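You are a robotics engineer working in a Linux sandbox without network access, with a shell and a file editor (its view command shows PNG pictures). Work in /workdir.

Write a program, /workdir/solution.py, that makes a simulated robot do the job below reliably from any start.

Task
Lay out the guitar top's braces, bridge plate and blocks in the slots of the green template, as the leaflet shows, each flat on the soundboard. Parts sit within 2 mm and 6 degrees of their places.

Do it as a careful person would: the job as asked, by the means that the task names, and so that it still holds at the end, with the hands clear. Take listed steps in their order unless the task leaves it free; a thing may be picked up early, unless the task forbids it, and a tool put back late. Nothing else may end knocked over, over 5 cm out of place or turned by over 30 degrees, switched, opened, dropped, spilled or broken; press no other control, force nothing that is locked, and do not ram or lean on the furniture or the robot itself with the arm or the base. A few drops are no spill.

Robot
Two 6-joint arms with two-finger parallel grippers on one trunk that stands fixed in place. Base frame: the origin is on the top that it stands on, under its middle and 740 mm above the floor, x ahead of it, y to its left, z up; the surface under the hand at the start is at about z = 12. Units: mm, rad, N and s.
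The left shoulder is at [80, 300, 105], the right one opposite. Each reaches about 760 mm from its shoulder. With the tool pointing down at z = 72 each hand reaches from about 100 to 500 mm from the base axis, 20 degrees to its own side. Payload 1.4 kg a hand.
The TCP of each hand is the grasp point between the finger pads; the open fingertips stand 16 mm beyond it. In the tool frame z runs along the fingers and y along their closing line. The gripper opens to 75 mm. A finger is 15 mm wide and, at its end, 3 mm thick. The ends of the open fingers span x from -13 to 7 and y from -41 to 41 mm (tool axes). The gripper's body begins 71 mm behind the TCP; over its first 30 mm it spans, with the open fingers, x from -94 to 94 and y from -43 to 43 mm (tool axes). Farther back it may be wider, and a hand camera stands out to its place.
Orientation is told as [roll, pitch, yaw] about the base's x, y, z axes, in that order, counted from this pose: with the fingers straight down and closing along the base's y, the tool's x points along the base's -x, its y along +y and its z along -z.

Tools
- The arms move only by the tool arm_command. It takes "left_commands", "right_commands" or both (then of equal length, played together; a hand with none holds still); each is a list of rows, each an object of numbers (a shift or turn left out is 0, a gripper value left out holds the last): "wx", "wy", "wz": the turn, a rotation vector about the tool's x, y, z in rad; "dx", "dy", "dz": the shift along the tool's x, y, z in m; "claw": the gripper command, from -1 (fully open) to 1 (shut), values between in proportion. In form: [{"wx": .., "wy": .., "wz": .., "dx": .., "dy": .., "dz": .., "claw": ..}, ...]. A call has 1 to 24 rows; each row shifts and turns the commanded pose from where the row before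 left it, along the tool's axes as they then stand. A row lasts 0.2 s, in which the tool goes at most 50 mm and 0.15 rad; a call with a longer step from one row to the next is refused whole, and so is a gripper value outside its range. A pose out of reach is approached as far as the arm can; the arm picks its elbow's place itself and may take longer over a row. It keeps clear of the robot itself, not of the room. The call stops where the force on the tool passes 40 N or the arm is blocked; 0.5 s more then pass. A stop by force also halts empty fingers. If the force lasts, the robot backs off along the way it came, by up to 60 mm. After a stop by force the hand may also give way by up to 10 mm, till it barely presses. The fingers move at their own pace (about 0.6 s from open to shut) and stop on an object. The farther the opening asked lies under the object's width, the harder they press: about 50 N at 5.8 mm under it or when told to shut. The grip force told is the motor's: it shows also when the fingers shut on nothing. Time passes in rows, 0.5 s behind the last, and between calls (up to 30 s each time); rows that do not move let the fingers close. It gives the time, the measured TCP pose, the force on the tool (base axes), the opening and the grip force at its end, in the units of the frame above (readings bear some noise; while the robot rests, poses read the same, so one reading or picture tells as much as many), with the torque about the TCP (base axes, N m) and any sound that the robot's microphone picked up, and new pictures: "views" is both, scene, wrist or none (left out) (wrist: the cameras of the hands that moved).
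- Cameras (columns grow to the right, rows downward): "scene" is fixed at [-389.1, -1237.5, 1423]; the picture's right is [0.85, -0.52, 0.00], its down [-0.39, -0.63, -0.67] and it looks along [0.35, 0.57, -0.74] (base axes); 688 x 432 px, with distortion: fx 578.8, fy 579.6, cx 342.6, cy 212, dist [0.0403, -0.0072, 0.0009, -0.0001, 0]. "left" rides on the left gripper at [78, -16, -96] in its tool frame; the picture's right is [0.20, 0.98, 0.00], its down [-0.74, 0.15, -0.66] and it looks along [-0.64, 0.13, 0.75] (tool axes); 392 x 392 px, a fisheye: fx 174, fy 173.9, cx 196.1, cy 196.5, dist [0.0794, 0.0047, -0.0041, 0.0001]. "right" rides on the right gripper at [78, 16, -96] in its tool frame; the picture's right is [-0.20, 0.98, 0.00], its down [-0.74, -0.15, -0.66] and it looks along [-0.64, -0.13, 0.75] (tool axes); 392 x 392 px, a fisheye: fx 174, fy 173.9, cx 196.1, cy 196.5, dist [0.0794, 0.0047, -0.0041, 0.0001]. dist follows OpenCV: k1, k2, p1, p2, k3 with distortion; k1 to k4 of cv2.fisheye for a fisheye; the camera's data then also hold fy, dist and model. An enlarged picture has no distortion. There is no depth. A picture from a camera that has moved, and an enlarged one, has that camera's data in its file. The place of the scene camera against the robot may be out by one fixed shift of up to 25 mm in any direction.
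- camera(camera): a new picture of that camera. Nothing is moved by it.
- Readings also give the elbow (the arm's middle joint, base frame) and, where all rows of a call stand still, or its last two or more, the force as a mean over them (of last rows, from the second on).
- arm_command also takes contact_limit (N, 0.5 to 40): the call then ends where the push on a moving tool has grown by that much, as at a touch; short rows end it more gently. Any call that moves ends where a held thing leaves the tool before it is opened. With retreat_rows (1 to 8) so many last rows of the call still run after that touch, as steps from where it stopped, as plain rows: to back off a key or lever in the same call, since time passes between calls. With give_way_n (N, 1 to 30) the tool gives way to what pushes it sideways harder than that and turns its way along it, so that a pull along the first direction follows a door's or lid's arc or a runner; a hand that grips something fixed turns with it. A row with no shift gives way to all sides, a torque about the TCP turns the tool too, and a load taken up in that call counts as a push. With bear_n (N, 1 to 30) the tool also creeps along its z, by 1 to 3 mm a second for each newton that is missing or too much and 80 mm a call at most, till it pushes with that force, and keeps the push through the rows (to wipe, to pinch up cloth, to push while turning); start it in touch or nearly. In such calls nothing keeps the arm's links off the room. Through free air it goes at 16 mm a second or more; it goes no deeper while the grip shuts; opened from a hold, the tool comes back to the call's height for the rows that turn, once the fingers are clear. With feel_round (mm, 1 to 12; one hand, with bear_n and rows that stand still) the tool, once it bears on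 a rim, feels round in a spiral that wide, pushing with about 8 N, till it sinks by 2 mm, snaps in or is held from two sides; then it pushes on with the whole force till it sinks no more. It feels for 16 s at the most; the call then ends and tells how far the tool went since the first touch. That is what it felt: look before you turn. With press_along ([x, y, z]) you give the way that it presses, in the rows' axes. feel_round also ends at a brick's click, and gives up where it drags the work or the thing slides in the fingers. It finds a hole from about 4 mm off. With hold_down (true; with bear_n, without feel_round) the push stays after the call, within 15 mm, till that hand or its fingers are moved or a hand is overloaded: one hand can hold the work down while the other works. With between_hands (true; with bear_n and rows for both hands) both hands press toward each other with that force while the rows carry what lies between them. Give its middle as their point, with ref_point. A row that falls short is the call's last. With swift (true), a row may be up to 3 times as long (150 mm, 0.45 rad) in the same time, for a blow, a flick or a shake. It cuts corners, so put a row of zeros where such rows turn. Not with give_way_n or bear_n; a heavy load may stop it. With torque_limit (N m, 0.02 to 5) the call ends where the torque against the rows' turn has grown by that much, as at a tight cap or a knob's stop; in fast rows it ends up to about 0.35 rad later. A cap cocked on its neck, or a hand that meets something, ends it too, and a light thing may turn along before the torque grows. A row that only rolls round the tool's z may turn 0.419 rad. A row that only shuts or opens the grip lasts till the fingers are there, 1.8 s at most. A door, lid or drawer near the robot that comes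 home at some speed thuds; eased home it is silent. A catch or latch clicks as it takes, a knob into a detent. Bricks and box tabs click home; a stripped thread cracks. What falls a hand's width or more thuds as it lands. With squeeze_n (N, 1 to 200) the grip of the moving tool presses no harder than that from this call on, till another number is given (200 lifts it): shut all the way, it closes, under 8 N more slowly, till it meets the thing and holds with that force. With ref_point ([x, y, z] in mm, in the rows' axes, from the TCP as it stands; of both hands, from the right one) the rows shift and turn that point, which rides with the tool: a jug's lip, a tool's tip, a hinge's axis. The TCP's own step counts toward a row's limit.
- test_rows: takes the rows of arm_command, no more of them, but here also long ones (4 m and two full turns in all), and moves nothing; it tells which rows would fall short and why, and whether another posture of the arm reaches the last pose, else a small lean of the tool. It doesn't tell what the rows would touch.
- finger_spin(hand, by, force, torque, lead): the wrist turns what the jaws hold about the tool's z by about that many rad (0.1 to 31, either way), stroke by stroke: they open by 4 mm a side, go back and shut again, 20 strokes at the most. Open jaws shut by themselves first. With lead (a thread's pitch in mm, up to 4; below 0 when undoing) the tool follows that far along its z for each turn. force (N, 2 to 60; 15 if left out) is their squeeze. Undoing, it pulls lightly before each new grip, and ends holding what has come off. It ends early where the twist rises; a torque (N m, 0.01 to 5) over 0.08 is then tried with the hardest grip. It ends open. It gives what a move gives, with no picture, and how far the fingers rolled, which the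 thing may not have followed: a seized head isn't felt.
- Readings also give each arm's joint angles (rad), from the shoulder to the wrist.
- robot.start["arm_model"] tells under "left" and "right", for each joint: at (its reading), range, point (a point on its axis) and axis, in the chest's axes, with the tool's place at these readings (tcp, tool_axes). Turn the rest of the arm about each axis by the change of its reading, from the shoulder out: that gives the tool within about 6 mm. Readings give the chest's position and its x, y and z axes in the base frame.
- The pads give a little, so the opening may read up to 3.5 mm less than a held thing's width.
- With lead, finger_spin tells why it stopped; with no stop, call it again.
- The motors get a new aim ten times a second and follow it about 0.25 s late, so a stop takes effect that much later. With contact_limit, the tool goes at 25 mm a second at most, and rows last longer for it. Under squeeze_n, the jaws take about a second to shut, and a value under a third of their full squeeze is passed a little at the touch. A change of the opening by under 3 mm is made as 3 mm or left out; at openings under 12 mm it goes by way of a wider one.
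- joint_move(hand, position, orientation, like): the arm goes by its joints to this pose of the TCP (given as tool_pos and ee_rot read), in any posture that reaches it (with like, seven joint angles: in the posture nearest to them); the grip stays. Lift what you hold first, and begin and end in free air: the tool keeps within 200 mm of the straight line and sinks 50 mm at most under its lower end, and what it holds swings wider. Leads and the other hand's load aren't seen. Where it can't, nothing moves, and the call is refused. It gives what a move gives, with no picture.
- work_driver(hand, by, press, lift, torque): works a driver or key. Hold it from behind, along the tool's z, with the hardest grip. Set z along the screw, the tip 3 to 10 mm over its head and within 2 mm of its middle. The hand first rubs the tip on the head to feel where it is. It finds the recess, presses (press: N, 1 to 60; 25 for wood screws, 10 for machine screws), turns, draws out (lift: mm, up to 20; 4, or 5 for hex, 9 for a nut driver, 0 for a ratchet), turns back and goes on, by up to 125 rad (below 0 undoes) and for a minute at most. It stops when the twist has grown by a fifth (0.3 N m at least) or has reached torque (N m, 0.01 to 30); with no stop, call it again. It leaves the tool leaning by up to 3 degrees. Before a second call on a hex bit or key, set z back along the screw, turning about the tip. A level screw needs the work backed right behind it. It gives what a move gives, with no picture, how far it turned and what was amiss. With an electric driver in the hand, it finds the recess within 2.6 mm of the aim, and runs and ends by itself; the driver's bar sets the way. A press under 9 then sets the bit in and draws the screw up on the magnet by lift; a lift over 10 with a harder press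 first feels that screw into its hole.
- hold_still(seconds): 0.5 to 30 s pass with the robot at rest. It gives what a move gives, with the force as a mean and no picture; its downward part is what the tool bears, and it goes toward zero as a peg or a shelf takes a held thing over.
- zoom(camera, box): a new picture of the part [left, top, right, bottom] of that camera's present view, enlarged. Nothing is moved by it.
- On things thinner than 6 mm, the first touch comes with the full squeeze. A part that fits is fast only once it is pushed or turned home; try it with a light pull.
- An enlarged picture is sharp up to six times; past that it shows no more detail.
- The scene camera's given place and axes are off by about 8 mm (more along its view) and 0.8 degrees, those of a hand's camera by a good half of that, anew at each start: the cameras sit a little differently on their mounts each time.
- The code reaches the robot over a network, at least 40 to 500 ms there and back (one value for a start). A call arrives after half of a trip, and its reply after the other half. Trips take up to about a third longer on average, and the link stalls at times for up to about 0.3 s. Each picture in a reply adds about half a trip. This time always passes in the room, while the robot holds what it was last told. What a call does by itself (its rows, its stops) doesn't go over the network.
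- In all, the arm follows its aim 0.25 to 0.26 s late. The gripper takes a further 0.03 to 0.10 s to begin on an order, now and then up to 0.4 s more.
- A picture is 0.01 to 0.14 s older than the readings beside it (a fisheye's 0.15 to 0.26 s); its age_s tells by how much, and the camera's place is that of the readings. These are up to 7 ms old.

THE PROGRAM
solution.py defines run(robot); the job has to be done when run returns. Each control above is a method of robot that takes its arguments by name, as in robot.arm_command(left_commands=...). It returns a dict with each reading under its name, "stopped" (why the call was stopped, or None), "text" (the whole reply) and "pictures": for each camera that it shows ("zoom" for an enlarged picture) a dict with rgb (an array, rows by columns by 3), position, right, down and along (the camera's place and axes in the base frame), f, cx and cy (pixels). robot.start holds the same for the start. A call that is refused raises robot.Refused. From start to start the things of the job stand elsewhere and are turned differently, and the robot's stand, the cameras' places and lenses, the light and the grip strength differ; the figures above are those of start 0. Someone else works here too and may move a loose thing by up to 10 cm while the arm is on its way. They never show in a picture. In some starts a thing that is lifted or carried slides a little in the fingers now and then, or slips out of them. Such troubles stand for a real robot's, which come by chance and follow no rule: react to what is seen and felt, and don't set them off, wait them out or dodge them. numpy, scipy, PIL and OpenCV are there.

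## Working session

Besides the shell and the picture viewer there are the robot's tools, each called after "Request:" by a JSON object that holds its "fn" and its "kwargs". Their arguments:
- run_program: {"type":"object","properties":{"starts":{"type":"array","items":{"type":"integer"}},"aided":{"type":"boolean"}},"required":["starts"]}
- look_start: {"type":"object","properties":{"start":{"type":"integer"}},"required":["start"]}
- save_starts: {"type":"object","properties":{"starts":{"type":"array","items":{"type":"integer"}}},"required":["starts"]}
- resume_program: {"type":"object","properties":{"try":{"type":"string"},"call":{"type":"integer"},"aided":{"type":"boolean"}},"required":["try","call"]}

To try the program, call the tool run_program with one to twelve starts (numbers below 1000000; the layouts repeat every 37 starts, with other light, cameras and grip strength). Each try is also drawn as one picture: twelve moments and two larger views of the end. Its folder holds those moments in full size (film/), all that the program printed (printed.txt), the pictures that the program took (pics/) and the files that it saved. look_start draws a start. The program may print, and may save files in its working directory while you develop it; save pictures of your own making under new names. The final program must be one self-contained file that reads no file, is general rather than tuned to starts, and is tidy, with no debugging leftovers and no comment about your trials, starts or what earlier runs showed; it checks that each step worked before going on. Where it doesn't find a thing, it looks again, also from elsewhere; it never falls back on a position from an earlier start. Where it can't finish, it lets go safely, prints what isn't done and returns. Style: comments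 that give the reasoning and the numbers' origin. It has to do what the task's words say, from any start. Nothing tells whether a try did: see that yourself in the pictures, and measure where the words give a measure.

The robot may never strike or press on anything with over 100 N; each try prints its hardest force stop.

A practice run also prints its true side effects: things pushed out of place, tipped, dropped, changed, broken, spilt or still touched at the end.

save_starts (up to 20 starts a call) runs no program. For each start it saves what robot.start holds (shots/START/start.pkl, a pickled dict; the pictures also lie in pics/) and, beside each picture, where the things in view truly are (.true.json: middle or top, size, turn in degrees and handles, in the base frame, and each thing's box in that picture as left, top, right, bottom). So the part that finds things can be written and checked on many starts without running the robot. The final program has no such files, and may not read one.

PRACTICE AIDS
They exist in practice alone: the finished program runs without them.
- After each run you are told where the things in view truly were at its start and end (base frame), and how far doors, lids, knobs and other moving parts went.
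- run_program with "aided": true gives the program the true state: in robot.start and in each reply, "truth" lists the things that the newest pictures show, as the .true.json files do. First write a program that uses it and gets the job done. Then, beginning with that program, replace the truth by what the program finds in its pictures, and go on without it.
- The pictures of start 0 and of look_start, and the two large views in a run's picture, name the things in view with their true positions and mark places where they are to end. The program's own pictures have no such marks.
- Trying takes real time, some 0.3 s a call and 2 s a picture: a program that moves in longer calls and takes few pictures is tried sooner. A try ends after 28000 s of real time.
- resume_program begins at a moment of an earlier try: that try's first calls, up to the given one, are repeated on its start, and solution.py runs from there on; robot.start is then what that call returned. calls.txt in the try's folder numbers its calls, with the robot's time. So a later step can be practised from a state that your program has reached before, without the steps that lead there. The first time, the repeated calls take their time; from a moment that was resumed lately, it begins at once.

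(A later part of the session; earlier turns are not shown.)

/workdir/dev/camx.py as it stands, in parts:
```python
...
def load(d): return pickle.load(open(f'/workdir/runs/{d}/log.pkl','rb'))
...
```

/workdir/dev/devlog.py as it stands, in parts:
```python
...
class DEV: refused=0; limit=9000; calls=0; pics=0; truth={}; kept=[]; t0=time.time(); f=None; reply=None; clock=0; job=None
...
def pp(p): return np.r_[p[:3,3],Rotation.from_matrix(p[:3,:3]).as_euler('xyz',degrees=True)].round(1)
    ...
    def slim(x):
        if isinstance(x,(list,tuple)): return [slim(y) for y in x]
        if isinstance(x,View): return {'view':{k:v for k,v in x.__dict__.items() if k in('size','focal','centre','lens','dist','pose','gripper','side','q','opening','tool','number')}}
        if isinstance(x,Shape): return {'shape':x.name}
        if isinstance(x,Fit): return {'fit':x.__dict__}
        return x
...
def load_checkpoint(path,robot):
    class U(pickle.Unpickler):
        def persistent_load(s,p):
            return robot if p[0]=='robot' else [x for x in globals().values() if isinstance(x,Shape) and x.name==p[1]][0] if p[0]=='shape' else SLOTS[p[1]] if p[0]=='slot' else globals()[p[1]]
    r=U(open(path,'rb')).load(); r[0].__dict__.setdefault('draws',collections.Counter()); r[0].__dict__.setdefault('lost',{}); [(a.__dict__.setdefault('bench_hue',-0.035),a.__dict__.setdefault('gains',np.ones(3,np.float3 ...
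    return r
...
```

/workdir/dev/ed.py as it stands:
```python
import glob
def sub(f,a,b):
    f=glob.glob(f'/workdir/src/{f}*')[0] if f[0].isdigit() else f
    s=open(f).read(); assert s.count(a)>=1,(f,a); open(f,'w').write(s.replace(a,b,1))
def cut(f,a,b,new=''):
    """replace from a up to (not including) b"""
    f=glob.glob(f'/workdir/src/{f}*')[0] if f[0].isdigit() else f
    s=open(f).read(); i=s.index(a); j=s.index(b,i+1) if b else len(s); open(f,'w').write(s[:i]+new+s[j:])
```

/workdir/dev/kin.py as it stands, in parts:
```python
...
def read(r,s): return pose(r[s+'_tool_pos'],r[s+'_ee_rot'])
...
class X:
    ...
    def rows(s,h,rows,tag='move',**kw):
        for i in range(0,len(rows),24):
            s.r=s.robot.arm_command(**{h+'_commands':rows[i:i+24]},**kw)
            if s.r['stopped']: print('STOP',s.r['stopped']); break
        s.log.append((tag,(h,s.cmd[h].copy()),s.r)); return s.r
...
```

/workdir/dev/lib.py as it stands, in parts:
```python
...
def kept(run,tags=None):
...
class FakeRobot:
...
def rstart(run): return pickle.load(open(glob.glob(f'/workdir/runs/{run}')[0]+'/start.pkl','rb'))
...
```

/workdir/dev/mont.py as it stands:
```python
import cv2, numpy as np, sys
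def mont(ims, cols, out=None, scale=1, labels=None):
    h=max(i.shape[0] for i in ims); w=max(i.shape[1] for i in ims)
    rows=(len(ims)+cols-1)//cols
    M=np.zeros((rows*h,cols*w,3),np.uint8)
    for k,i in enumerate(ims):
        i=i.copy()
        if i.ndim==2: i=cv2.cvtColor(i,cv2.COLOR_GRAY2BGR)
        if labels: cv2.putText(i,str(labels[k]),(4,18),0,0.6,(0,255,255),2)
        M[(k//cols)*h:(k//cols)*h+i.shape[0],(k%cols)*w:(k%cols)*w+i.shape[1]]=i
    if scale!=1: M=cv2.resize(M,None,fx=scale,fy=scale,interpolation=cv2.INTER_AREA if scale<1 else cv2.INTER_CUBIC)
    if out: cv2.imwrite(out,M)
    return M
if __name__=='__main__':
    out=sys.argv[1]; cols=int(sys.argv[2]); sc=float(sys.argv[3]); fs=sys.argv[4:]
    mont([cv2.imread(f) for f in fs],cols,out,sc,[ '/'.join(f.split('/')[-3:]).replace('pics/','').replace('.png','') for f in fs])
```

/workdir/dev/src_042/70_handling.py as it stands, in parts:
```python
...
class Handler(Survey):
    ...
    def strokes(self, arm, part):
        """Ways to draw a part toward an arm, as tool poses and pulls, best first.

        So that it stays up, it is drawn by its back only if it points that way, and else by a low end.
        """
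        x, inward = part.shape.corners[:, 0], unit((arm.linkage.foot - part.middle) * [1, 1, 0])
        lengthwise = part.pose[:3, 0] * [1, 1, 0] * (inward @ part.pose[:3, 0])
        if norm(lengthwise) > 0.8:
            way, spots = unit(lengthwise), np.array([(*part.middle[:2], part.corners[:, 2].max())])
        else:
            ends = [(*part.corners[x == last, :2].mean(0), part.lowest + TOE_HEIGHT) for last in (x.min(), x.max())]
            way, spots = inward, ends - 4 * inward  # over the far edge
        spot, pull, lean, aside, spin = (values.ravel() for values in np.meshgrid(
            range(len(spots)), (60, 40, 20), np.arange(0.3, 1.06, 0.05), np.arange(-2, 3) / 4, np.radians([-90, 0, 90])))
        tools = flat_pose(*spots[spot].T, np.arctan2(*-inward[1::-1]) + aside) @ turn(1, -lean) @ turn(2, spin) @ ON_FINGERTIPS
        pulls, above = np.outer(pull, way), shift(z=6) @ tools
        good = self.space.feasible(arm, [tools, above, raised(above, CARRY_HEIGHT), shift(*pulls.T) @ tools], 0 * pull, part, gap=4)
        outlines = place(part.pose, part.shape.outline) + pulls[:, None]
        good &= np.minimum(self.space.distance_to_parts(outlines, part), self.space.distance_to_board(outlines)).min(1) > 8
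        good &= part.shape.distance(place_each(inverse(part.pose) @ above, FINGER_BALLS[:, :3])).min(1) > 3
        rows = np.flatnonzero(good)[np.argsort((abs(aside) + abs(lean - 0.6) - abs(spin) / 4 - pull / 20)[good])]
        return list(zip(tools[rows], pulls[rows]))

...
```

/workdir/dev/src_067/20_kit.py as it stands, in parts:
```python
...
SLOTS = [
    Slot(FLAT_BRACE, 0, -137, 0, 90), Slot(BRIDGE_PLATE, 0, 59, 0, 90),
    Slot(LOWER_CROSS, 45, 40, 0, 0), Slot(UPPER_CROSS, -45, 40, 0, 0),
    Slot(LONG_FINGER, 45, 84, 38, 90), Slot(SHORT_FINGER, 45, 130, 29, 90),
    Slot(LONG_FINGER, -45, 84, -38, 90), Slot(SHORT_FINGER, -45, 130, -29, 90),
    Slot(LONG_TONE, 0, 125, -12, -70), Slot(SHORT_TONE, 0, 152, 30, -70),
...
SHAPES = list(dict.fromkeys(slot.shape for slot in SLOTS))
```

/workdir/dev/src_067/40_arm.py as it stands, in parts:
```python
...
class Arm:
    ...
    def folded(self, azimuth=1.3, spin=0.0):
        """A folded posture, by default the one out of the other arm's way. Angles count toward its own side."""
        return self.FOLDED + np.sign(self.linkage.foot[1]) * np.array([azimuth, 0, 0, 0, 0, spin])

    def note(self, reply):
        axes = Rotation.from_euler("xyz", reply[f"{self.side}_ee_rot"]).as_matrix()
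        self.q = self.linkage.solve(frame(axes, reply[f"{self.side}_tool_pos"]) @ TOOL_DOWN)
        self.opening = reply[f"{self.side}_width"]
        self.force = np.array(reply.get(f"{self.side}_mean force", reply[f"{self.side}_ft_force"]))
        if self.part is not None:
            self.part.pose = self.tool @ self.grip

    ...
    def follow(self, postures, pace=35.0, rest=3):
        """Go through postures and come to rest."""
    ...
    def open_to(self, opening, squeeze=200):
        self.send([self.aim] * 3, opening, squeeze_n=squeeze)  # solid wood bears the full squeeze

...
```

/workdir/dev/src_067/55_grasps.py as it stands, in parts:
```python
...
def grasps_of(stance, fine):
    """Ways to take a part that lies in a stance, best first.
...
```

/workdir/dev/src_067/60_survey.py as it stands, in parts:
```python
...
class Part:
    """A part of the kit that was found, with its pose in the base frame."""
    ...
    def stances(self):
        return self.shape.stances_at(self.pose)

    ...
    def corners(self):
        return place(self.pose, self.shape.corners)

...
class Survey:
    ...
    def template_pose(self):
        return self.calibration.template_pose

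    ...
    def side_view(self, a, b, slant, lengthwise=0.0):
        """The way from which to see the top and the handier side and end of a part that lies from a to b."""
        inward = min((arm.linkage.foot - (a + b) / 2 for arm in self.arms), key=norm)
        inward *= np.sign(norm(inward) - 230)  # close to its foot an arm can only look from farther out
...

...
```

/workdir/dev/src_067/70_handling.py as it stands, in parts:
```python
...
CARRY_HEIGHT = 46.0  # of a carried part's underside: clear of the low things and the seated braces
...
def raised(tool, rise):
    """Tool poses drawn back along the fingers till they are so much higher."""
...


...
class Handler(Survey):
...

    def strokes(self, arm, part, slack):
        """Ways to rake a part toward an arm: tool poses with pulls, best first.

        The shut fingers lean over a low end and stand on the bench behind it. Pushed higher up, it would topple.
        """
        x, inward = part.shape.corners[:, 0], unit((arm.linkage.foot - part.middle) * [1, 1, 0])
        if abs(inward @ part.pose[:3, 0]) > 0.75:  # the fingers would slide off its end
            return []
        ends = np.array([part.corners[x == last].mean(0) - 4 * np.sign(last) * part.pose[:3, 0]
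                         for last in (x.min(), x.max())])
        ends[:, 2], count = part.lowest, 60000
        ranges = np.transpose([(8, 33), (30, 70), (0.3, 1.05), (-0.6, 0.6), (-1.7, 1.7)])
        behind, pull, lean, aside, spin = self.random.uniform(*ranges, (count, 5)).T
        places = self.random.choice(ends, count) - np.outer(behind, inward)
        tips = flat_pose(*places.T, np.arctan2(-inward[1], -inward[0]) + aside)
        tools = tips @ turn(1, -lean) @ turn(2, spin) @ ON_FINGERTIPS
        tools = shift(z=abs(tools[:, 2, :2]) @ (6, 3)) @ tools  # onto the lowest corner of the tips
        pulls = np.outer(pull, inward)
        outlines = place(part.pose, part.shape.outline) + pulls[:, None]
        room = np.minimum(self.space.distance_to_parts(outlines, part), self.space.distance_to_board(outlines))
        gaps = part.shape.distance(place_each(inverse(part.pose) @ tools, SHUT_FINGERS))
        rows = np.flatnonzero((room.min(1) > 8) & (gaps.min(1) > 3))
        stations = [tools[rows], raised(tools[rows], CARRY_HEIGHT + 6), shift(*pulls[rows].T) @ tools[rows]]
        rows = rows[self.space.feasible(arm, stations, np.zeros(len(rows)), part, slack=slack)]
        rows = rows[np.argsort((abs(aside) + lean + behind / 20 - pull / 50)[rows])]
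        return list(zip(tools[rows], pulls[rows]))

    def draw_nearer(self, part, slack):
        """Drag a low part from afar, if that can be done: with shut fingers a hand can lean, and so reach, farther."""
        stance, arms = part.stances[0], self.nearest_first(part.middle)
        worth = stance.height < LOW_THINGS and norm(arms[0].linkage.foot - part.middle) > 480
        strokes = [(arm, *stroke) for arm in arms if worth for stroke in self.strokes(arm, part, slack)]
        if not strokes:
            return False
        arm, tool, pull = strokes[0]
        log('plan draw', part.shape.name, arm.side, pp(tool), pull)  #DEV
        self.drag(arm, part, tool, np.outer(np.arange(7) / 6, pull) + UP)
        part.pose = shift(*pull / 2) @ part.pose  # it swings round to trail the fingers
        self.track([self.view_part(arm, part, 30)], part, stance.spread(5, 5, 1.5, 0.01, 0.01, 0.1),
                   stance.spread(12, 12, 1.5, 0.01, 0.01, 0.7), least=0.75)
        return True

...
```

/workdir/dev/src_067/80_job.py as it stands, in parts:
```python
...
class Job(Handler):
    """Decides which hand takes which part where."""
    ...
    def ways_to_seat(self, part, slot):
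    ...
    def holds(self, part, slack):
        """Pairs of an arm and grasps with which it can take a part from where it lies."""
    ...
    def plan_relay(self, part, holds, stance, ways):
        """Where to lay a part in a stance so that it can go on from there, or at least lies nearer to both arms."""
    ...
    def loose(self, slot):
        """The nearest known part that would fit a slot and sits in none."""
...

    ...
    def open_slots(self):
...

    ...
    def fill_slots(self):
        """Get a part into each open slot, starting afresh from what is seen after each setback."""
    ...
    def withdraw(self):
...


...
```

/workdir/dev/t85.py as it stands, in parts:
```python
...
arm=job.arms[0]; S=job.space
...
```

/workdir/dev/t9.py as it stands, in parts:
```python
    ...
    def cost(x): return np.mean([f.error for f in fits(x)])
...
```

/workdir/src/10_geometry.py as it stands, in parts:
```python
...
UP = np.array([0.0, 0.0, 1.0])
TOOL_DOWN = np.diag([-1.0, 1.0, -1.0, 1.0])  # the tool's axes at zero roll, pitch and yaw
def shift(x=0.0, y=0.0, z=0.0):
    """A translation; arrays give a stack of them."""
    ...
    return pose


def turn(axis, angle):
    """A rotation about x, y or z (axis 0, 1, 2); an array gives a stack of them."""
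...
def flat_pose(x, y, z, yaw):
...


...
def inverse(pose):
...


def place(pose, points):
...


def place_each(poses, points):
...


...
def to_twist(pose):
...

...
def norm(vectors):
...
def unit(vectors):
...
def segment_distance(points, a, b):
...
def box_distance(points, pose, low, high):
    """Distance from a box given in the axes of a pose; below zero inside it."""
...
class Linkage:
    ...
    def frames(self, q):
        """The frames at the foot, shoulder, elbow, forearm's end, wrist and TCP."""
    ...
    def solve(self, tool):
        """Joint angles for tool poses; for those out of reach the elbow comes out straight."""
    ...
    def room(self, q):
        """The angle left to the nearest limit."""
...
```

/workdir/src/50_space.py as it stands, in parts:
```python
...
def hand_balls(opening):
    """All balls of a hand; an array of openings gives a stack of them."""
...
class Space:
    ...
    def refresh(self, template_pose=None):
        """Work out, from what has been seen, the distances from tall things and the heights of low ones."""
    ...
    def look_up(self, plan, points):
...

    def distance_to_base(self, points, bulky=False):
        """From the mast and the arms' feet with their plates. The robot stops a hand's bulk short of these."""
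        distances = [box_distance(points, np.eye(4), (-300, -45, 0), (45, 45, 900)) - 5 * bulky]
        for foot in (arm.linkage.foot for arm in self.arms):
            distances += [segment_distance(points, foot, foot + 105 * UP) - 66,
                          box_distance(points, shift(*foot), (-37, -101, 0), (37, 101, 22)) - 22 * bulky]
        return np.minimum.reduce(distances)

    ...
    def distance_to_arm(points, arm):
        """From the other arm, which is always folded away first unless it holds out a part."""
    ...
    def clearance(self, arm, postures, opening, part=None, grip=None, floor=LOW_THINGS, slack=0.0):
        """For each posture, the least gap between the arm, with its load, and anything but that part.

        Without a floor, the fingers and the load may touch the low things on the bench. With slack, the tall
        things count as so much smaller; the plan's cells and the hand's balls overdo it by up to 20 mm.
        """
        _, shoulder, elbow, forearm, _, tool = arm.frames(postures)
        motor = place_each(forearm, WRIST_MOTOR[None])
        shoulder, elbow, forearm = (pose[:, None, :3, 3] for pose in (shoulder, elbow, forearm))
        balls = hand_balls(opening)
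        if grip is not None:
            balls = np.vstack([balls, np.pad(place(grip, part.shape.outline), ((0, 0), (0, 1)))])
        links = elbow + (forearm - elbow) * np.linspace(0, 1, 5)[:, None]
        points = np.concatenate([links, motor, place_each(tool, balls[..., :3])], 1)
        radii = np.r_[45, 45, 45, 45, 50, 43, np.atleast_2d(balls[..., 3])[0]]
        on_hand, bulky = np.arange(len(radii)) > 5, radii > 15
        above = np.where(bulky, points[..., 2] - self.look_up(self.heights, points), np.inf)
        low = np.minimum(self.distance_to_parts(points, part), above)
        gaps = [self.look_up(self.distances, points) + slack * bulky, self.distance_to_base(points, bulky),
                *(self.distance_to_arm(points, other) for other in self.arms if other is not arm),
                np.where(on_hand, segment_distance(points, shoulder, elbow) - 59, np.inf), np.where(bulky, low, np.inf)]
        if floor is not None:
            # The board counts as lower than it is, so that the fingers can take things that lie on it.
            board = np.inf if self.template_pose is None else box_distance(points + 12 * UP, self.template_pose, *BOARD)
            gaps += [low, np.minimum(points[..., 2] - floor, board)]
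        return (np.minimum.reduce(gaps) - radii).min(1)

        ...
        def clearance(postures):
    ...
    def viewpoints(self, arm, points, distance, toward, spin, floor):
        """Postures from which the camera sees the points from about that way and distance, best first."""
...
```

```bash
cd /workdir && grep -l "test_rows" dev/*.py; for f in $(grep -l "test_rows" dev/e*.py); do echo "== $f"; cat $f | cut -c1-220 | head -40; done; grep -h "stop " runs/*/log.txt | grep -v "force on\|left the hand\|Traceback" | sed 's/^\[[0-9]*\] //; s/[0-9]\+/N/g' | cut -c1-330 | sort | uniq -c | sort -rn | head -8
```

```text
    168 stop the hand is far from its aim
     71 stop row N (row N: the arm would meet the other arm; short by N.N mm and N.N rad)
     15 stop stopped in row N (right hand): the arm was blocked; the commanded pose is now the measured one
     12 stop row N (row N: the arm would meet the robot's body; short by N.N mm and N.N rad)
      7 stop row N (row N: joint N at its end (N is at the shoulder); short by N.N mm and N.N rad)
      5 stop stopped in row N (right hand): the arm was blocked (hand on something outside); the commanded pose is now the measured one
      4 stop stopped in row N (left hand): the held thing left the tool; the commanded pose is now the measured one
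      3 stop stopped in row N (right hand): the held thing left the tool; the commanded pose is now the measured one
```

```bash
cd /workdir && cat build.py | head -40; cat dev/e24.py | head -20; cat > dev/e25.py <<'E'
def run(robot):
    job=Job(robot); arm=job.arms[0]; S=job.space; rnd=np.random.default_rng(1)
    for a in job.arms: a.follow([a.FOLDED + a.q * [1, 0, 0, 0, 0, 1], a.folded()])
    arm.open_to(20)
    arm.follow([arm.folded(0)]); arm.follow([arm.solve(shift(260,300,140)@TOOL_DOWN)])
    sh=[s for s in SHAPES if s.name=='short finger brace'][0]; G=grasps_of(sh.stances[0],False)
    out=[]
    def terms(postures,opening):
        _, shoulder, elbow, forearm, _, tool = arm.frames(postures)
        shoulder, elbow = (pose[:, None, :3, 3] for pose in (shoulder, elbow))
        balls = hand_balls(opening); points=place_each(tool, balls[..., :3]); radii=np.atleast_2d(balls[..., 3])[0]; bulky=radii>15; f=arm.linkage.foot
        cyl=segment_distance(points,f,f+105*UP)-66-radii
        return np.c_[cyl[:,~bulky].min(1),cyl[:,bulky].min(1),(box_distance(points, shift(*f), (-37, -101, 0), (37, 101, 22)) - 22 * bulky-radii).min(1),(segment_distance(points, shoulder, elbow) - 59-radii).min(1)]
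    while len(out)<400:
        pose=flat_pose(rnd.uniform(105,150),rnd.uniform(220,380),0,rnd.uniform(0,7)); g=G[rnd.integers(len(G),size=60)]
        q=arm.solve(pose@g.tool); r=arm.room(q)>0.05; q=q[r]; g=g[r]
        if not len(q): continue
        T=terms(q,np.full(len(q),20.)); ok=np.flatnonzero((T.min(1)>-30)&(T.min(1)<10))
        if not len(ok): continue
        k=ok[0]; rows=[]; cur=arm.linkage.tool(arm.aim)
        for p in arm.linkage.tool(np.linspace(arm.aim,q[k],9)[1:]):
            st=to_twist(inverse(cur)@p)/arm.ROW_UNITS; cur=p; rows.append(dict(zip(("dx","dy","dz","wx","wy","wz"),st.tolist())))
        r=robot.test_rows(left_commands=rows); out.append((q[k],T[k],r['text']))
    pickle.dump(out,open('out.pkl','wb'))
E
python build.py dev/e25.py
```

```text
"""python build.py [experiment.py] -> solution.py ; python build.py final -> without the DEV lines"""
import glob,sys,re
text=''.join(open(f).read() for f in sorted(glob.glob('/workdir/src/*.py')))
arg=sys.argv[1] if len(sys.argv)>1 else ''
if arg=='final':
    text=''.join(l for l in text.splitlines(True) if '#DEV' not in l)
else:
    text+='\n'+open('/workdir/dev/devlog.py').read()
    if arg: text+='\n'+open(arg).read()
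    text+='\nrun=dev_wrap(run)\n'
compile(text,'solution.py','exec')
open('/workdir/solution.py','w').write(text); print(len(text.splitlines()),'lines')
# tip the lower cross brace with the upper one, stop when both cross braces sit
PUSH=[]
_insert=Job.insert
def insert(self,arm,seat,end,side):
    _insert(self,arm,seat,end,side)
    if arm.part.shape is UPPER_CROSS and PUSH:
        o=PUSH.pop(0); log('INJECT',o,end)
        arm.glide(*[seat@shift(x,0,z)@inverse(arm.grip) for x,z in ((0,0),(o/2,1),(o,2),(o,6),(o/2,16))],pace=2)
Job.insert=insert
_due=Job.due_slots
Job.due_slots=lambda self:[s for s in _due(self) if s in SLOTS[:4]]
def run(robot):
    job=restore(robot)[0]; job.space.refresh(job.template_pose); job.fill_slots(); job.withdraw()
    print([s.shape.name for s in job.open_slots()][:3])
2742 lines
```

Request:
{"fn": "run_program", "kwargs": {"starts": [115]}}

```text
start 115: the program ran to its end; ended at 55 s after 405 calls; force stops 0; side effects: none; picture: runs/070_start115/film.png
truly, at the start (base frame, mm): lower cross brace middle [260.0, 55.0, 8.0], turned -13.0 degrees; upper cross brace middle [40.0, -531.0, 8.0], turned 102.0 degrees; transverse bar middle [475.0, 121.0, 8.0], turned 3.0 degrees; flat brace middle [160.0, 154.0, 7.0], turned 12.0 degrees; long tone bar middle [430.0, -649.0, 7.0], turned -99.0 degrees; short tone bar middle [163.0, -464.0, 7.0], turned 115.0 degrees; long finger brace middle [507.0, 254.0, 6.0], turned 115.0 degrees; short finger brace middle [174.0, 207.0, 6.0], turned -130.0 degrees; long finger brace middle [265.0, -690.0, 6.0], turned -145.0 degrees; short finger brace middle [385.0, -453.0, 6.0], turned 51.0 degrees; bridge plate middle [369.0, -547.0, 10.0], turned 0.0 degrees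; neck block middle [60.0, 84.0, 29.0], turned 0.0 degrees; end block middle [347.0, 237.0, 33.0], turned -17.0 degrees; pickup cover middle [379.0, 390.0, 12.0], turned -95.0 degrees; maple spacer middle [309.0, 335.0, 5.0], turned -87.0 degrees; pole piece middle [249.0, 325.0, 19.0], turned -90.0 degrees
truly, at the end (base frame, mm): lower cross brace middle [260.0, 55.0, 8.0], turned -13.0 degrees; upper cross brace middle [40.0, -531.0, 8.0], turned 102.0 degrees; transverse bar middle [475.0, 121.0, 8.0], turned 3.0 degrees; long tone bar middle [430.0, -649.0, 7.0], turned -99.0 degrees; short tone bar middle [163.0, -464.0, 7.0], turned 115.0 degrees; long finger brace middle [507.0, 254.0, 6.0], turned 115.0 degrees; long finger brace middle [265.0, -690.0, 6.0], turned -145.0 degrees; short finger brace middle [385.0, -453.0, 6.0], turned 51.0 degrees; bridge plate middle [369.0, -547.0, 10.0], turned 0.0 degrees; end block middle [347.0, 237.0, 33.0], turned -17.0 degrees; pole piece middle [249.0, 325.0, 19.0], turned -90.0 degrees; pole piece middle [204.0, 325.0, 19.0], turned -90.0 degrees; pole piece middle [249.0, 365.0, 19.0], turned -90.0 degrees; maple spacer middle [309.0, 335.0, 5.0], turned -87.0 degrees; pole piece middle [204.0, 365.0, 19.0], turned -90.0 degrees; pole piece middle [249.0, 405.0, 19.0], turned -90.0 degrees
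```

```bash
cd /workdir; python - <<'E'
import pickle,re,collections,numpy as np
np.set_printoptions(suppress=True,linewidth=170,precision=0)
o=pickle.load(open('runs/070_start115/out.pkl','rb'))
c=collections.Counter(re.sub(r'[-\d.]+','N',t)[:260] for _,_,t in o)
for k,v in c.most_common(6): print(v,k)
bad=np.array(['would meet' in t for _,_,t in o]); T=np.array([t for _,t,_ in o])
print(bad.mean())
for j,n in enumerate(('cyl fingers','cyl bulky','plate','upper')):
    others=np.delete(T,j,1).min(1)
    print(n,[(lo,int(((T[:,j]>=lo)&(T[:,j]<lo+5)&~bad).sum()),int(((T[:,j]>=lo)&(T[:,j]<lo+5)&bad).sum())) for lo in range(-30,15,5)])
print(T[bad][np.argsort(-T[bad].min(1))][:20].T)
E
```

```text
209 every row is in reach
105 left hand would fall short: row N (row N: the arm would meet the robot's body; short by N mm and N rad; no clear posture reaches the last pose from here; it does with the tool turned by [N, N, N] rad about the base axes)
29 left hand would fall short: row N, N, N (row N: the arm would meet the robot's body; short by N mm and N rad; no clear posture reaches the last pose from here; it does with the tool turned by [N, N, N] rad about the base axes)
20 left hand would fall short: row N, N (row N: the arm would meet the robot's body; short by N mm and N rad; no clear posture reaches the last pose from here; it does with the tool turned by [N, N, N] rad about the base axes)
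19 left hand would fall short: row N (row N: the arm would meet the robot's body; short by N mm and N rad; no clear posture reaches the last pose from here)
10 left hand would fall short: row N, N (row N: the arm would meet the robot's body; short by N mm and N rad; no clear posture reaches the last pose from here)
0.4775
cyl fingers [(-30, 1, 3), (-25, 6, 11), (-20, 6, 18), (-15, 10, 32), (-10, 14, 40), (-5, 22, 28), (0, 30, 28), (5, 31, 13), (10, 24, 8)]
cyl bulky [(-30, 3, 9), (-25, 3, 28), (-20, 5, 43), (-15, 9, 47), (-10, 17, 28), (-5, 43, 19), (0, 29, 11), (5, 29, 2), (10, 34, 1)]
plate [(-30, 0, 1), (-25, 0, 4), (-20, 0, 4), (-15, 1, 8), (-10, 1, 9), (-5, 6, 26), (0, 15, 29), (5, 22, 30), (10, 21, 27)]
upper [(-30, 18, 72), (-25, 17, 59), (-20, 28, 41), (-15, 43, 11), (-10, 39, 4), (-5, 26, 0), (0, 22, 2), (5, 11, 0), (10, 3, 1)]
[[ 15.   2.  11.   2.   1.  11. -10.  -3.   3.   7.  16.  10.   4.   4.  -6.  -8.   8.   5. -14.   1.]
 [ 11.  15.  25.  22.   3.   2.   0.   7.   1.  -1. -12.  -1.  -4.  -6. -14.  -4. -15.  -3.   7.  -7.]
 [ -3.  -4.  -6.  -9.   2. -10.  -3. -12.  15.  -3.  26.   2.   3.  -4.  -5.   1.  19.  -6.  11.   1.]
 [  1.   3.  15.  10.  -9.  -6. -12. -11. -12. -12. -13. -14. -14. -15. -15. -15. -14. -15. -16. -16.]]
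```

```bash
cd /workdir && python - <<'E'
import pickle,re,collections,numpy as np
np.set_printoptions(suppress=True,linewidth=170,precision=0)
o=pickle.load(open('runs/070_start115/out.pkl','rb'))
bad=np.array(['would meet' in t for _,_,t in o]); T=np.array([t for _,t,_ in o])
for up in (2,-3,-8,-13):
  for cf,cb in ((2,2),(-8,-8),(-18,-8),(-30,-30)):
    m=(T[:,3]>up)&(T[:,2]>2)&(T[:,0]>cf)&(T[:,1]>cb); print(up,cf,cb,m.sum(),bad[m].sum(),end=' | ')
  print()
E
```

```text
2 2 2 20 0 | 2 -8 -8 25 0 | 2 -18 -8 25 0 | 2 -30 -30 26 0 | 
-3 2 2 41 0 | -3 -8 -8 50 0 | -3 -18 -8 53 0 | -3 -30 -30 55 0 | 
-8 2 2 57 0 | -8 -8 -8 77 0 | -8 -18 -8 82 0 | -8 -30 -30 85 0 | 
-13 2 2 61 0 | -13 -8 -8 106 2 | -13 -18 -8 117 2 | -13 -30 -30 123 2 | 
```

```bash
cd /workdir && ls runs/068_start115/pics | tail -4; python - <<'E'
import glob,json,numpy as np,cv2
L=[]
for f in sorted(glob.glob('runs/068_start115/pics/*.json')):
    if 'true' in f: continue
    d=json.load(open(f)); 
    if 'position' not in d: d=d.get('camera',d)
    p=np.array(d['position']); a=np.array(d['along']); v=np.array([100,290,10])-p; dist=np.linalg.norm(v)
    if v@a/dist>0.8 and dist<420: L.append((f,round(dist),round(v@a/dist,2),p.round()))
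print(len(L)); print(L[:3],L[-6:])
ims=[cv2.resize(cv2.imread(f.replace('.json','.png')),(480,480)) for f,*_ in L[-6:]]
cv2.imwrite('view/a.png',np.vstack([np.hstack(ims[:3]),np.hstack(ims[3:])]))
E
```

```text
997_zoom.json
997_zoom.png
998_right.json
998_right.png
78
[('runs/068_start115/pics/1060_right.json', 297, np.float64(0.81), array([205., 168., 260.])), ('runs/068_start115/pics/1061_zoom.json', 297, np.float64(0.81), array([205., 168., 260.])), ('runs/068_start115/pics/1068_right.json', 305, np.float64(0.82), array([215., 172., 267.]))] [('runs/068_start115/pics/695_right.json', 300, np.float64(0.82), array([198., 170., 267.])), ('runs/068_start115/pics/697_right.json', 297, np.float64(0.82), array([204., 172., 262.])), ('runs/068_start115/pics/698_zoom.json', 297, np.float64(0.82), array([204., 172., 262.])), ('runs/068_start115/pics/852_zoom.json', 353, np.float64(0.97), array([134., -21., 173.])), ('runs/068_start115/pics/854_zoom.json', 335, np.float64(0.95), array([117., -14., 150.])), ('runs/068_start115/pics/859_zoom.json', 348, np.float64(0.97), array([131., -18., 168.]))]
```

View /workdir/view/a.png

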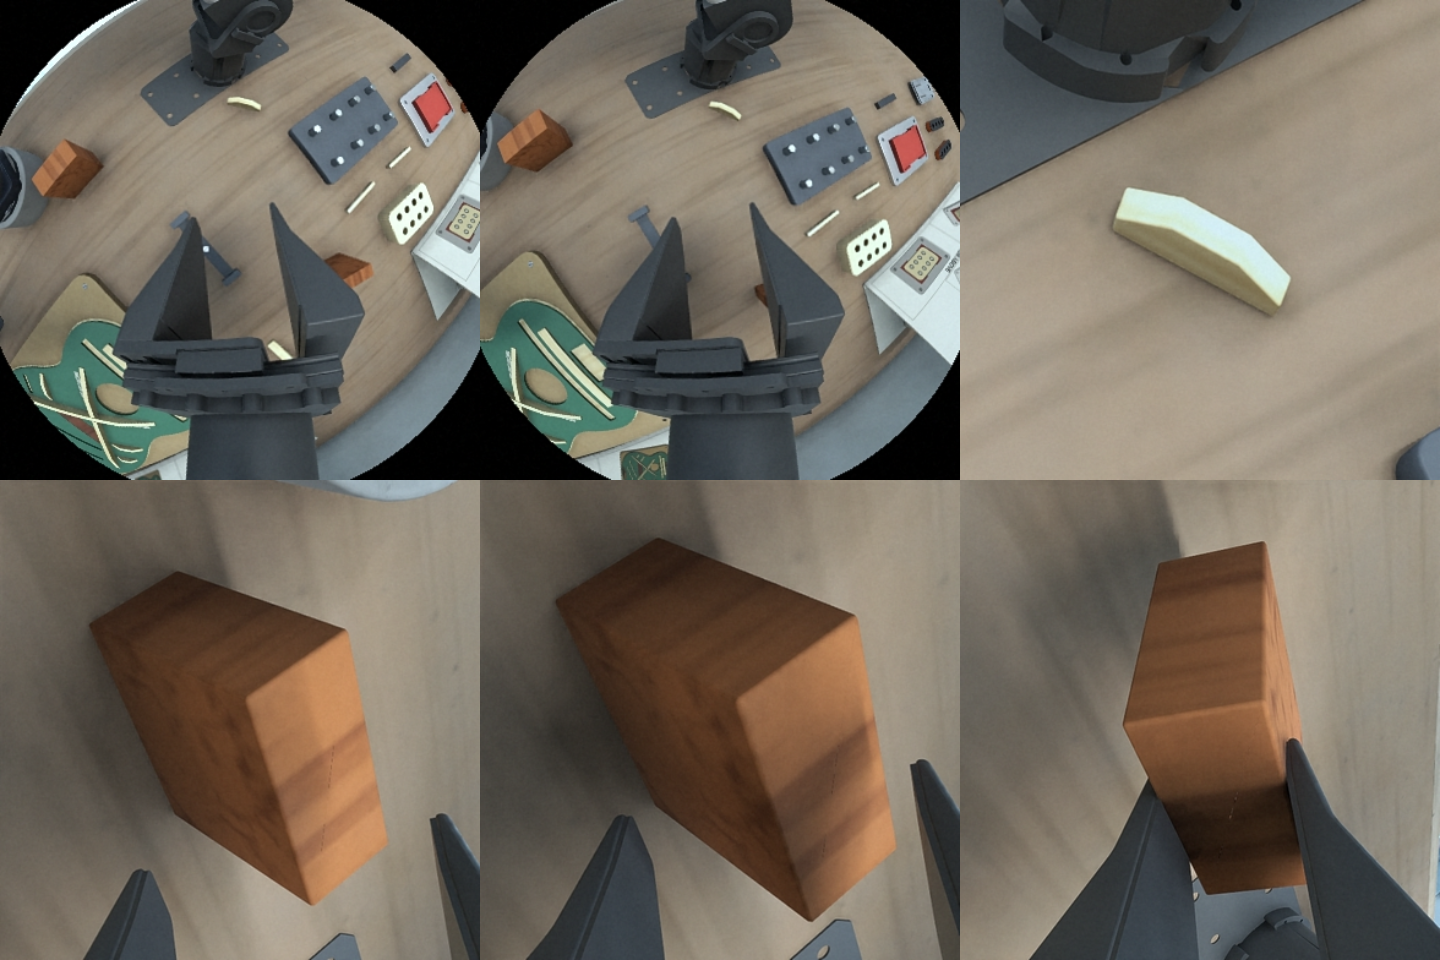

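```bash
cd /workdir && PYTHONPATH=dev python - <<'E'
from ed import *
sub('50','''    def distance_to_base(self, points, bulky=False):''','''    def distance_to_base(self, points, bulky=False, slack=0.0):''')
sub('50','''foot + 105 * UP) - 66,''','''foot + 105 * UP) - 66 + slack,''')
sub('50','''        things count as so much smaller; the plan's cells and the hand's balls overdo it by up to 20 mm.
''','''        things count as so much smaller; the plan's cells and the hand's balls overdo it by up to 20 mm. The
        robot lets the hand come half as much closer to its own arm, and down by the fingers the foot is slim.
''')
sub('50','''        gaps = [self.look_up(self.distances, points) + slack * bulky, self.distance_to_base(points, bulky),
                *(self.distance_to_arm(points, other) for other in self.arms if other is not arm),
                np.where(on_hand, segment_distance(points, shoulder, elbow) - 59, np.inf), np.where(bulky, low, np.inf)]
''','''        gaps = [self.look_up(self.distances, points) + slack * bulky, np.where(bulky, low, np.inf),
                self.distance_to_base(points, bulky, slack / (1 + bulky)),
                np.where(on_hand, segment_distance(points, shoulder, elbow) - 59 + slack / 2, np.inf),
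                *(self.distance_to_arm(points, other) for other in self.arms if other is not arm)]
''')
E
cd dev; cat > t86.py <<'E'
exec(open('t84.py').read().split("if __name__")[0])
p=Part(sh,flat_pose(126,286,0,np.radians(-142)))
for s in (0,10,20): print(s,[(a.side,len(g),g.cost[0].round(1)) for a,g in job.holds(p,s)])
xs=(105,115,125,135,145); print('    ',list(xs))
for y in range(220,400,20):
    row=[]
    for x in xs:
        n=''
        for yaw in (0,45,90,135):
            p=Part(sh,flat_pose(x,y,0,np.radians(yaw)))
            if box_distance(place(p.pose,sh.outline),shift(*job.arms[0].linkage.foot),(-37,-101,0),(37,101,22)).min()<2: n+='-'; continue
            h=job.holds(p,20); n+='X' if not h else '%d'%min(9,min(g.cost[0] for a,g in h))
        row.append(n)
    print(y,' '.join(row))
E
time python t86.py
```

```text
[40.  7. 12.] [array([ 60. , 300.1,   0. ]), array([  60. , -299.9,    0. ])] [-3.02 -1.54  0.3  -1.3  -1.54 -2.06] [2.58 2.06 2.81 1.78 1.54 2.06]
0 []
10 []
20 [('left', 4, np.float64(3.6))]
     [105, 115, 125, 135, 145]
220 --X- --3- 1115 1013 0001
240 --X- --3- 2116 1015 1011
260 --X- --5- 3336 3115 3013
280 --X- --6- X535 5323 5113
300 --X- --X- XX35 X533 X222
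320 --X- --X- X533 5321 5311
340 --X- --5- 5X32 3511 3310
360 --X- --3- 2X12 1510 1110
380 --X- --3- 1511 1510 1110
real	0m31.742s
user	0m31.651s
sys	0m0.110s
```

```bash
cd /workdir && cat > dev/e26.py <<'E'
# the end of 068_start115 with the knowledge of 069_start115: one finger brace lies at the left foot
def run(robot):
    import glob
    d='/workdir/runs/069_start115/cp'; n=max(int(os.path.basename(f)[:-4]) for f in glob.glob(d+'/*.pkl'))
    job=load_checkpoint(f'{d}/{n}.pkl',robot)[0]; job.__class__=Job
    for a in job.arms: a.note(robot.start); a.aim=a.goal=a.q; a.bumps=[]
    job.parts[:]=[Part(s.shape,job.template_pose@s.seat) for s in SLOTS]
    for p,s in zip(job.parts,SLOTS): p.slot=s
    job.parts.remove(min(job.parts,key=lambda p:norm(p.middle-(191,-251,21))))
    job.lost={[s for s in SHAPES if s.name=='short finger brace'][0]:np.array([174,207,6.])}
    job.space.refresh(job.template_pose); job.fill_slots(); job.withdraw()
    print([s.shape.name for s in job.open_slots()])
E
python build.py dev/e26.py
```

```text
2732 lines
```

Request:
{"fn": "resume_program", "kwargs": {"try": "068_start115", "call": 1306}}

```text
start 115: the program ran to its end; ended at 2474 s after 83 calls; force stops 0; side effects: none; picture: runs/071_start115/film.png
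truly, at the start (base frame, mm): lower cross brace middle [260.0, 55.0, 8.0], turned -13.0 degrees; upper cross brace middle [40.0, -531.0, 8.0], turned 102.0 degrees; transverse bar middle [475.0, 121.0, 8.0], turned 3.0 degrees; flat brace middle [160.0, 154.0, 7.0], turned 12.0 degrees; long tone bar middle [430.0, -649.0, 7.0], turned -99.0 degrees; short tone bar middle [163.0, -464.0, 7.0], turned 115.0 degrees; long finger brace middle [507.0, 254.0, 6.0], turned 115.0 degrees; short finger brace middle [174.0, 207.0, 6.0], turned -130.0 degrees; long finger brace middle [265.0, -690.0, 6.0], turned -145.0 degrees; short finger brace middle [385.0, -453.0, 6.0], turned 51.0 degrees; bridge plate middle [369.0, -547.0, 10.0], turned 0.0 degrees; neck block middle [60.0, 84.0, 29.0], turned 0.0 degrees; end block middle [347.0, 237.0, 33.0], turned -17.0 degrees; pickup cover middle [379.0, 390.0, 12.0], turned -95.0 degrees; maple spacer middle [309.0, 335.0, 5.0], turned -87.0 degrees; pole piece middle [249.0, 325.0, 19.0], turned -90.0 degrees
truly, at the end (base frame, mm): lower cross brace middle [332.0, -208.0, 23.0], turned -45.0 degrees; transverse bar middle [304.0, -66.0, 23.0], turned 0.0 degrees; long tone bar middle [292.0, -305.0, 22.0], turned -160.0 degrees; short finger brace middle [126.0, 286.0, 6.0], turned -142.0 degrees; short finger brace middle [417.0, -251.0, 21.0], turned -135.0 degrees; end block middle [304.0, -388.0, 48.0], turned -90.0 degrees; pole piece middle [204.0, 445.0, 19.0], turned -90.0 degrees; pole piece middle [204.0, 405.0, 19.0], turned -90.0 degrees; pole piece middle [204.0, 365.0, 19.0], turned -90.0 degrees; pole piece middle [204.0, 325.0, 19.0], turned -90.0 degrees; pole piece middle [249.0, 365.0, 19.0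], turned -90.0 degrees; bar magnet middle [197.0, 580.0, 5.0], turned -86.0 degrees; pole piece middle [249.0, 325.0, 19.0], turned -90.0 degrees; maple spacer middle [309.0, 435.0, 5.0], turned -93.0 degrees; maple spacer middle [309.0, 335.0, 5.0], turned -87.0 degrees; pickup cover middle [379.0, 390.0, 12.0], turned -95.0 degrees
Setback with the short finger brace: no way to move the short finger brace.
Setback with the short finger brace: no way to move the short finger brace.
Setback with the short finger brace: no way to move the short finger brace.
Setback with the short finger brace: no way to move the short finger brace.
Setback with the short finger brace: no way to move the short finger brace.
Setback with the short finger brace: no way to move the short finger brace.
Setback with the short finger brace: no way to move the short finger brace.
Setback with the short finger brace: no way to move the short finger brace.
Setback with the short finger brace: no way to move the short finger brace.
Setback with the short finger brace: no way to move the short finger brace.
['short finger brace']
```

```bash
cd /workdir; grep -v "glide off\|\] box\|settle\|sight \|CHECKPOINT\|FOUND" runs/071_start115/log.txt | cut -c1-200 | head -14; cat > dev/t87.py <<'E'
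from lib import *
import os
run='071_start115'
cps=sorted(int(os.path.basename(f)[:-4]) for f in glob.glob(f'/workdir/runs/{run}/cp/*.pkl'))
for n in cps[:3]:
    job=load_checkpoint(f'/workdir/runs/{run}/cp/{n}.pkl',FakeRobot(rstart('069_start115')))[0]; job.__class__=Job
    slot=job.open_slots()[0]; p=job.loose(slot); print(pp(p.pose)); arm=job.arms[0]; S=job.space
    for s in (10,20): 
        H=job.holds(p,s); print(s,[(a.side,len(g),g.cost[0].round(1)) for a,g in H])
    if H: print('relay',job.plan_relay(p,H,p.stances[0],job.ways_to_seat(p,slot)).cost)
    g=grasps_of(p.shape.stances[0],False); tools=p.pose@g.tool
    q0,q1=arm.solve(tools),arm.solve(raised(tools,CARRY_HEIGHT)); r0,r1=arm.room(q0)>0.05,arm.room(q1)>0.05
    c0,c1=(S.clearance(arm,np.nan_to_num(q),g.opening,p,floor=-5,slack=20) for q in (q0,q1))
    print(r0.sum(),(r0&(c0>2)).sum(),(r0&(c0>2)&r1).sum(),(r0&(c0>2)&r1&(c1>2)).sum())
    k=np.flatnonzero(r0&(c0>2))[:6]; print(c0[k],c1[k],q1[k],g.cost[k])
E
cd dev; python t87.py
```

```text
[0] explore [170. 210. 0.]
[9] recognise pale [115. 280. 7.] 38 [('short finger brace', 0.25, 1.0, [-8.4, -0.1, -0.4]), ('short finger brace', 2.09, 0.65, [-5.5, 90.2, -0.1])]
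[9] ===== 7 short finger brace [112.1 283.7 -8.4 -0.1 -0.4 38.4]
[10] SETBACK no way to move the short finger brace
[10] explore [110. 280. 0.]
[15] recognise pale [113. 287. 7.] 41 [('short finger brace', 0.41, 1.0, [1.7, 0.4, -1.0]), ('short finger brace', 2.2, 0.65, [3.7, 90.0, -0.2])]
[15] ===== 7 short finger brace [113.4 287.2 1.7 0.4 -1. 38.1]
[16] SETBACK no way to move the short finger brace
[16] explore [110. 290. 0.]
[21] recognise pale [113. 287. 7.] 40 [('short finger brace', 0.32, 1.0, [0.8, -0.1, -0.2]), ('short finger brace', 2.06, 0.65, [3.6, 90.0, -0.4])]
[21] ===== 7 short finger brace [112.8 287.1 0.8 -0.1 -0.2 -141.3]
[22] SETBACK no way to move the short finger brace
[25] explore [110. 290. 0.]
[32] recognise pale [114. 288. 7.] 40 [('short finger brace', 0.34, 1.0, [0.8, -0.3, 0.2]), ('short finger brace', 2.13, 0.67, [3.2, 89.9, -0.3])]
[112.1 283.7  -8.4  -0.1  -0.4  38.4]
10 []
20 []
4731 0 0 0
[] [] [] []
[113.4 287.2   1.7   0.4  -1.   38.1]
10 []
20 []
4633 2 2 2
[3.95 2.76] [18.7 19.7] [[-0.05 -0.08  2.05  1.58  0.09  0.8 ]
 [-0.24 -0.01  2.02  1.63  0.15  1.01]] [5.95 9.05]
[ 112.8  287.1    0.8   -0.1   -0.2 -141.3]
10 []
20 []
4636 1 1 1
[2.27] [20.16] [[-0.22 -0.01  2.02  1.63  0.14  0.99]] [9.05]
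```

```bash
cd /workdir && PYTHONPATH=dev python - <<'E'
from ed import *
sub('70','''    def strokes(self, arm, part, slack):
        """Ways to rake a part toward an arm: tool poses with pulls, best first.
''','''    def strokes(self, arm, part, way, slack):
        """How an arm can rake a part that way: tool poses with pulls, best first.
''')
sub('70','''        x, inward = part.shape.corners[:, 0], unit((arm.linkage.foot - part.middle) * [1, 1, 0])
        if abs(inward @ part.pose[:3, 0]) > 0.75:''','''        x = part.shape.corners[:, 0]
        if abs(way @ part.pose[:3, 0]) > 0.75:''')
sub('70','np.outer(behind, inward)','np.outer(behind, way)')
sub('70','np.arctan2(-inward[1], -inward[0])','np.arctan2(-way[1], -way[0])')
sub('70','np.outer(pull, inward)','np.outer(pull, way)')
sub('70','self.strokes(arm, part, slack)]','self.strokes(arm, part, unit((arm.linkage.foot - part.middle) * [1, 1, 0]), slack)]')
E
cd dev; cat > t88.py <<'E'
exec(open('t84.py').read().split("if __name__")[0])
for x,y,yaw in ((113,287,38),(126,286,38),(108,300,90),(120,300,0),(110,340,70),(125,320,0)):
    p=Part(sh,flat_pose(x,y,0,np.radians(yaw))); print(x,y,yaw)
    for arm in job.arms:
        for slack in (0,20):
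            print('  ',arm.side,slack,[(a,len(job.strokes(arm,p,turn(2,np.radians(a))[:3,0],slack))) for a in (-90,-60,-30,0,30,60,90)])
E
time python t88.py
```

```text
[40.  7. 12.] [array([ 60. , 300.1,   0. ]), array([  60. , -299.9,    0. ])] [-3.02 -1.54  0.3  -1.3  -1.54 -2.06] [2.58 2.06 2.81 1.78 1.54 2.06]
113 287 38
   left 0 [(-90, 0), (-60, 0), (-30, 0), (0, 0), (30, 0), (60, 0), (90, 0)]
   left 20 [(-90, 1), (-60, 0), (-30, 0), (0, 0), (30, 0), (60, 0), (90, 1)]
   right 0 [(-90, 0), (-60, 0), (-30, 0), (0, 0), (30, 0), (60, 0), (90, 0)]
   right 20 [(-90, 0), (-60, 0), (-30, 0), (0, 0), (30, 0), (60, 0), (90, 0)]
126 286 38
   left 0 [(-90, 0), (-60, 0), (-30, 0), (0, 0), (30, 0), (60, 0), (90, 0)]
   left 20 [(-90, 42), (-60, 54), (-30, 0), (0, 0), (30, 0), (60, 0), (90, 28)]
   right 0 [(-90, 0), (-60, 0), (-30, 0), (0, 0), (30, 0), (60, 0), (90, 0)]
   right 20 [(-90, 0), (-60, 0), (-30, 0), (0, 0), (30, 0), (60, 0), (90, 0)]
108 300 90
   left 0 [(-90, 0), (-60, 0), (-30, 0), (0, 0), (30, 0), (60, 0), (90, 0)]
   left 20 [(-90, 0), (-60, 0), (-30, 0), (0, 0), (30, 0), (60, 0), (90, 0)]
   right 0 [(-90, 0), (-60, 0), (-30, 0), (0, 0), (30, 0), (60, 0), (90, 0)]
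   right 20 [(-90, 0), (-60, 0), (-30, 0), (0, 0), (30, 0), (60, 0), (90, 0)]
120 300 0
   left 0 [(-90, 0), (-60, 0), (-30, 0), (0, 0), (30, 0), (60, 0), (90, 0)]
   left 20 [(-90, 23), (-60, 22), (-30, 0), (0, 0), (30, 0), (60, 19), (90, 20)]
   right 0 [(-90, 0), (-60, 0), (-30, 0), (0, 0), (30, 0), (60, 0), (90, 0)]
   right 20 [(-90, 0), (-60, 0), (-30, 0), (0, 0), (30, 0), (60, 0), (90, 0)]
110 340 70
   left 0 [(-90, 0), (-60, 0), (-30, 0), (0, 0), (30, 0), (60, 0), (90, 0)]
   left 20 [(-90, 0), (-60, 2), (-30, 0), (0, 0), (30, 0), (60, 0), (90, 0)]
   right 0 [(-90, 0), (-60, 0), (-30, 0), (0, 0), (30, 0), (60, 0), (90, 0)]
   right 20 [(-90, 0), (-60, 0), (-30, 0), (0, 0), (30, 0), (60, 0), (90, 0)]
125 320 0
   left 0 [(-90, 1), (-60, 16), (-30, 0), (0, 0), (30, 0), (60, 0), (90, 10)]
   left 20 [(-90, 40), (-60, 107), (-30, 0), (0, 0), (30, 0), (60, 39), (90, 120)]
   right 0 [(-90, 0), (-60, 0), (-30, 0), (0, 0), (30, 0), (60, 0), (90, 0)]
   right 20 [(-90, 0), (-60, 0), (-30, 0), (0, 0), (30, 0), (60, 0), (90, 0)]
real	3m13.426s
user	2m33.257s
sys	0m38.962s
```

```bash
cd /workdir && cp dev/src_067/70_handling.py src/70_handling.py && ls runs/071_start115/my | head -12; cd dev; cat > t89.py <<'E'
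from lib import *
import os
run='071_start115'
cps=sorted(int(os.path.basename(f)[:-4]) for f in glob.glob(f'/workdir/runs/{run}/cp/*.pkl'))
job=load_checkpoint(f'/workdir/runs/{run}/cp/{cps[1]}.pkl',FakeRobot(rstart('069_start115')))[0]; job.__class__=Job
for a in job.arms: print(a.side,pp(a.stand),a.zero*57.3,place(a.stand,a.linkage.foot),a.q)
print(pp(job.template_pose))
for tag,n,v,*r in kept(run,['recognise'])[:4]: print(n,v.side,v.eye)
arm=job.arms[0]; a,b=np.array([[97,275,7.],[129,299,7]])
for sl in (0.6,-0.5,0):
    print(len(job.space.viewpoints(arm,np.array([a,b]),200,job.side_view(a,b,sl),None,85)))
E
python t89.py
```

```text
002_left.png
008_right.png
009_zoom.png
012_right.png
014_right.png
015_zoom.png
018_right.png
020_right.png
021_zoom.png
027_right.png
031_right.png
032_zoom.png
left [ 2.  -0.9 -2.2  0.3 -0.7 -0. ] [-0.2  -0.33  0.29  3.74  2.46  0.46] [ 62.03 299.24  -0.12] [ 1.29 -0.55  1.34  1.69  0.02  0.01]
right [-2.   0.9 -0.7  0.  -1.5  0. ] [ 0.65  0.47  0.05  1.61 -0.99  0.28] [  57.97 -299.04    0.62] [ 0.96  0.61  0.83  1.48  0.62 -1.75]
[ 290.6 -179.1   18.9    0.     0.   -89.7]
9 right [188.15 183.19 243.47]
15 right [207.68 171.28 285.36]
21 right [205.06 182.86 244.99]
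32 right [216.51 178.35 258.8 ]
0
0
0
```

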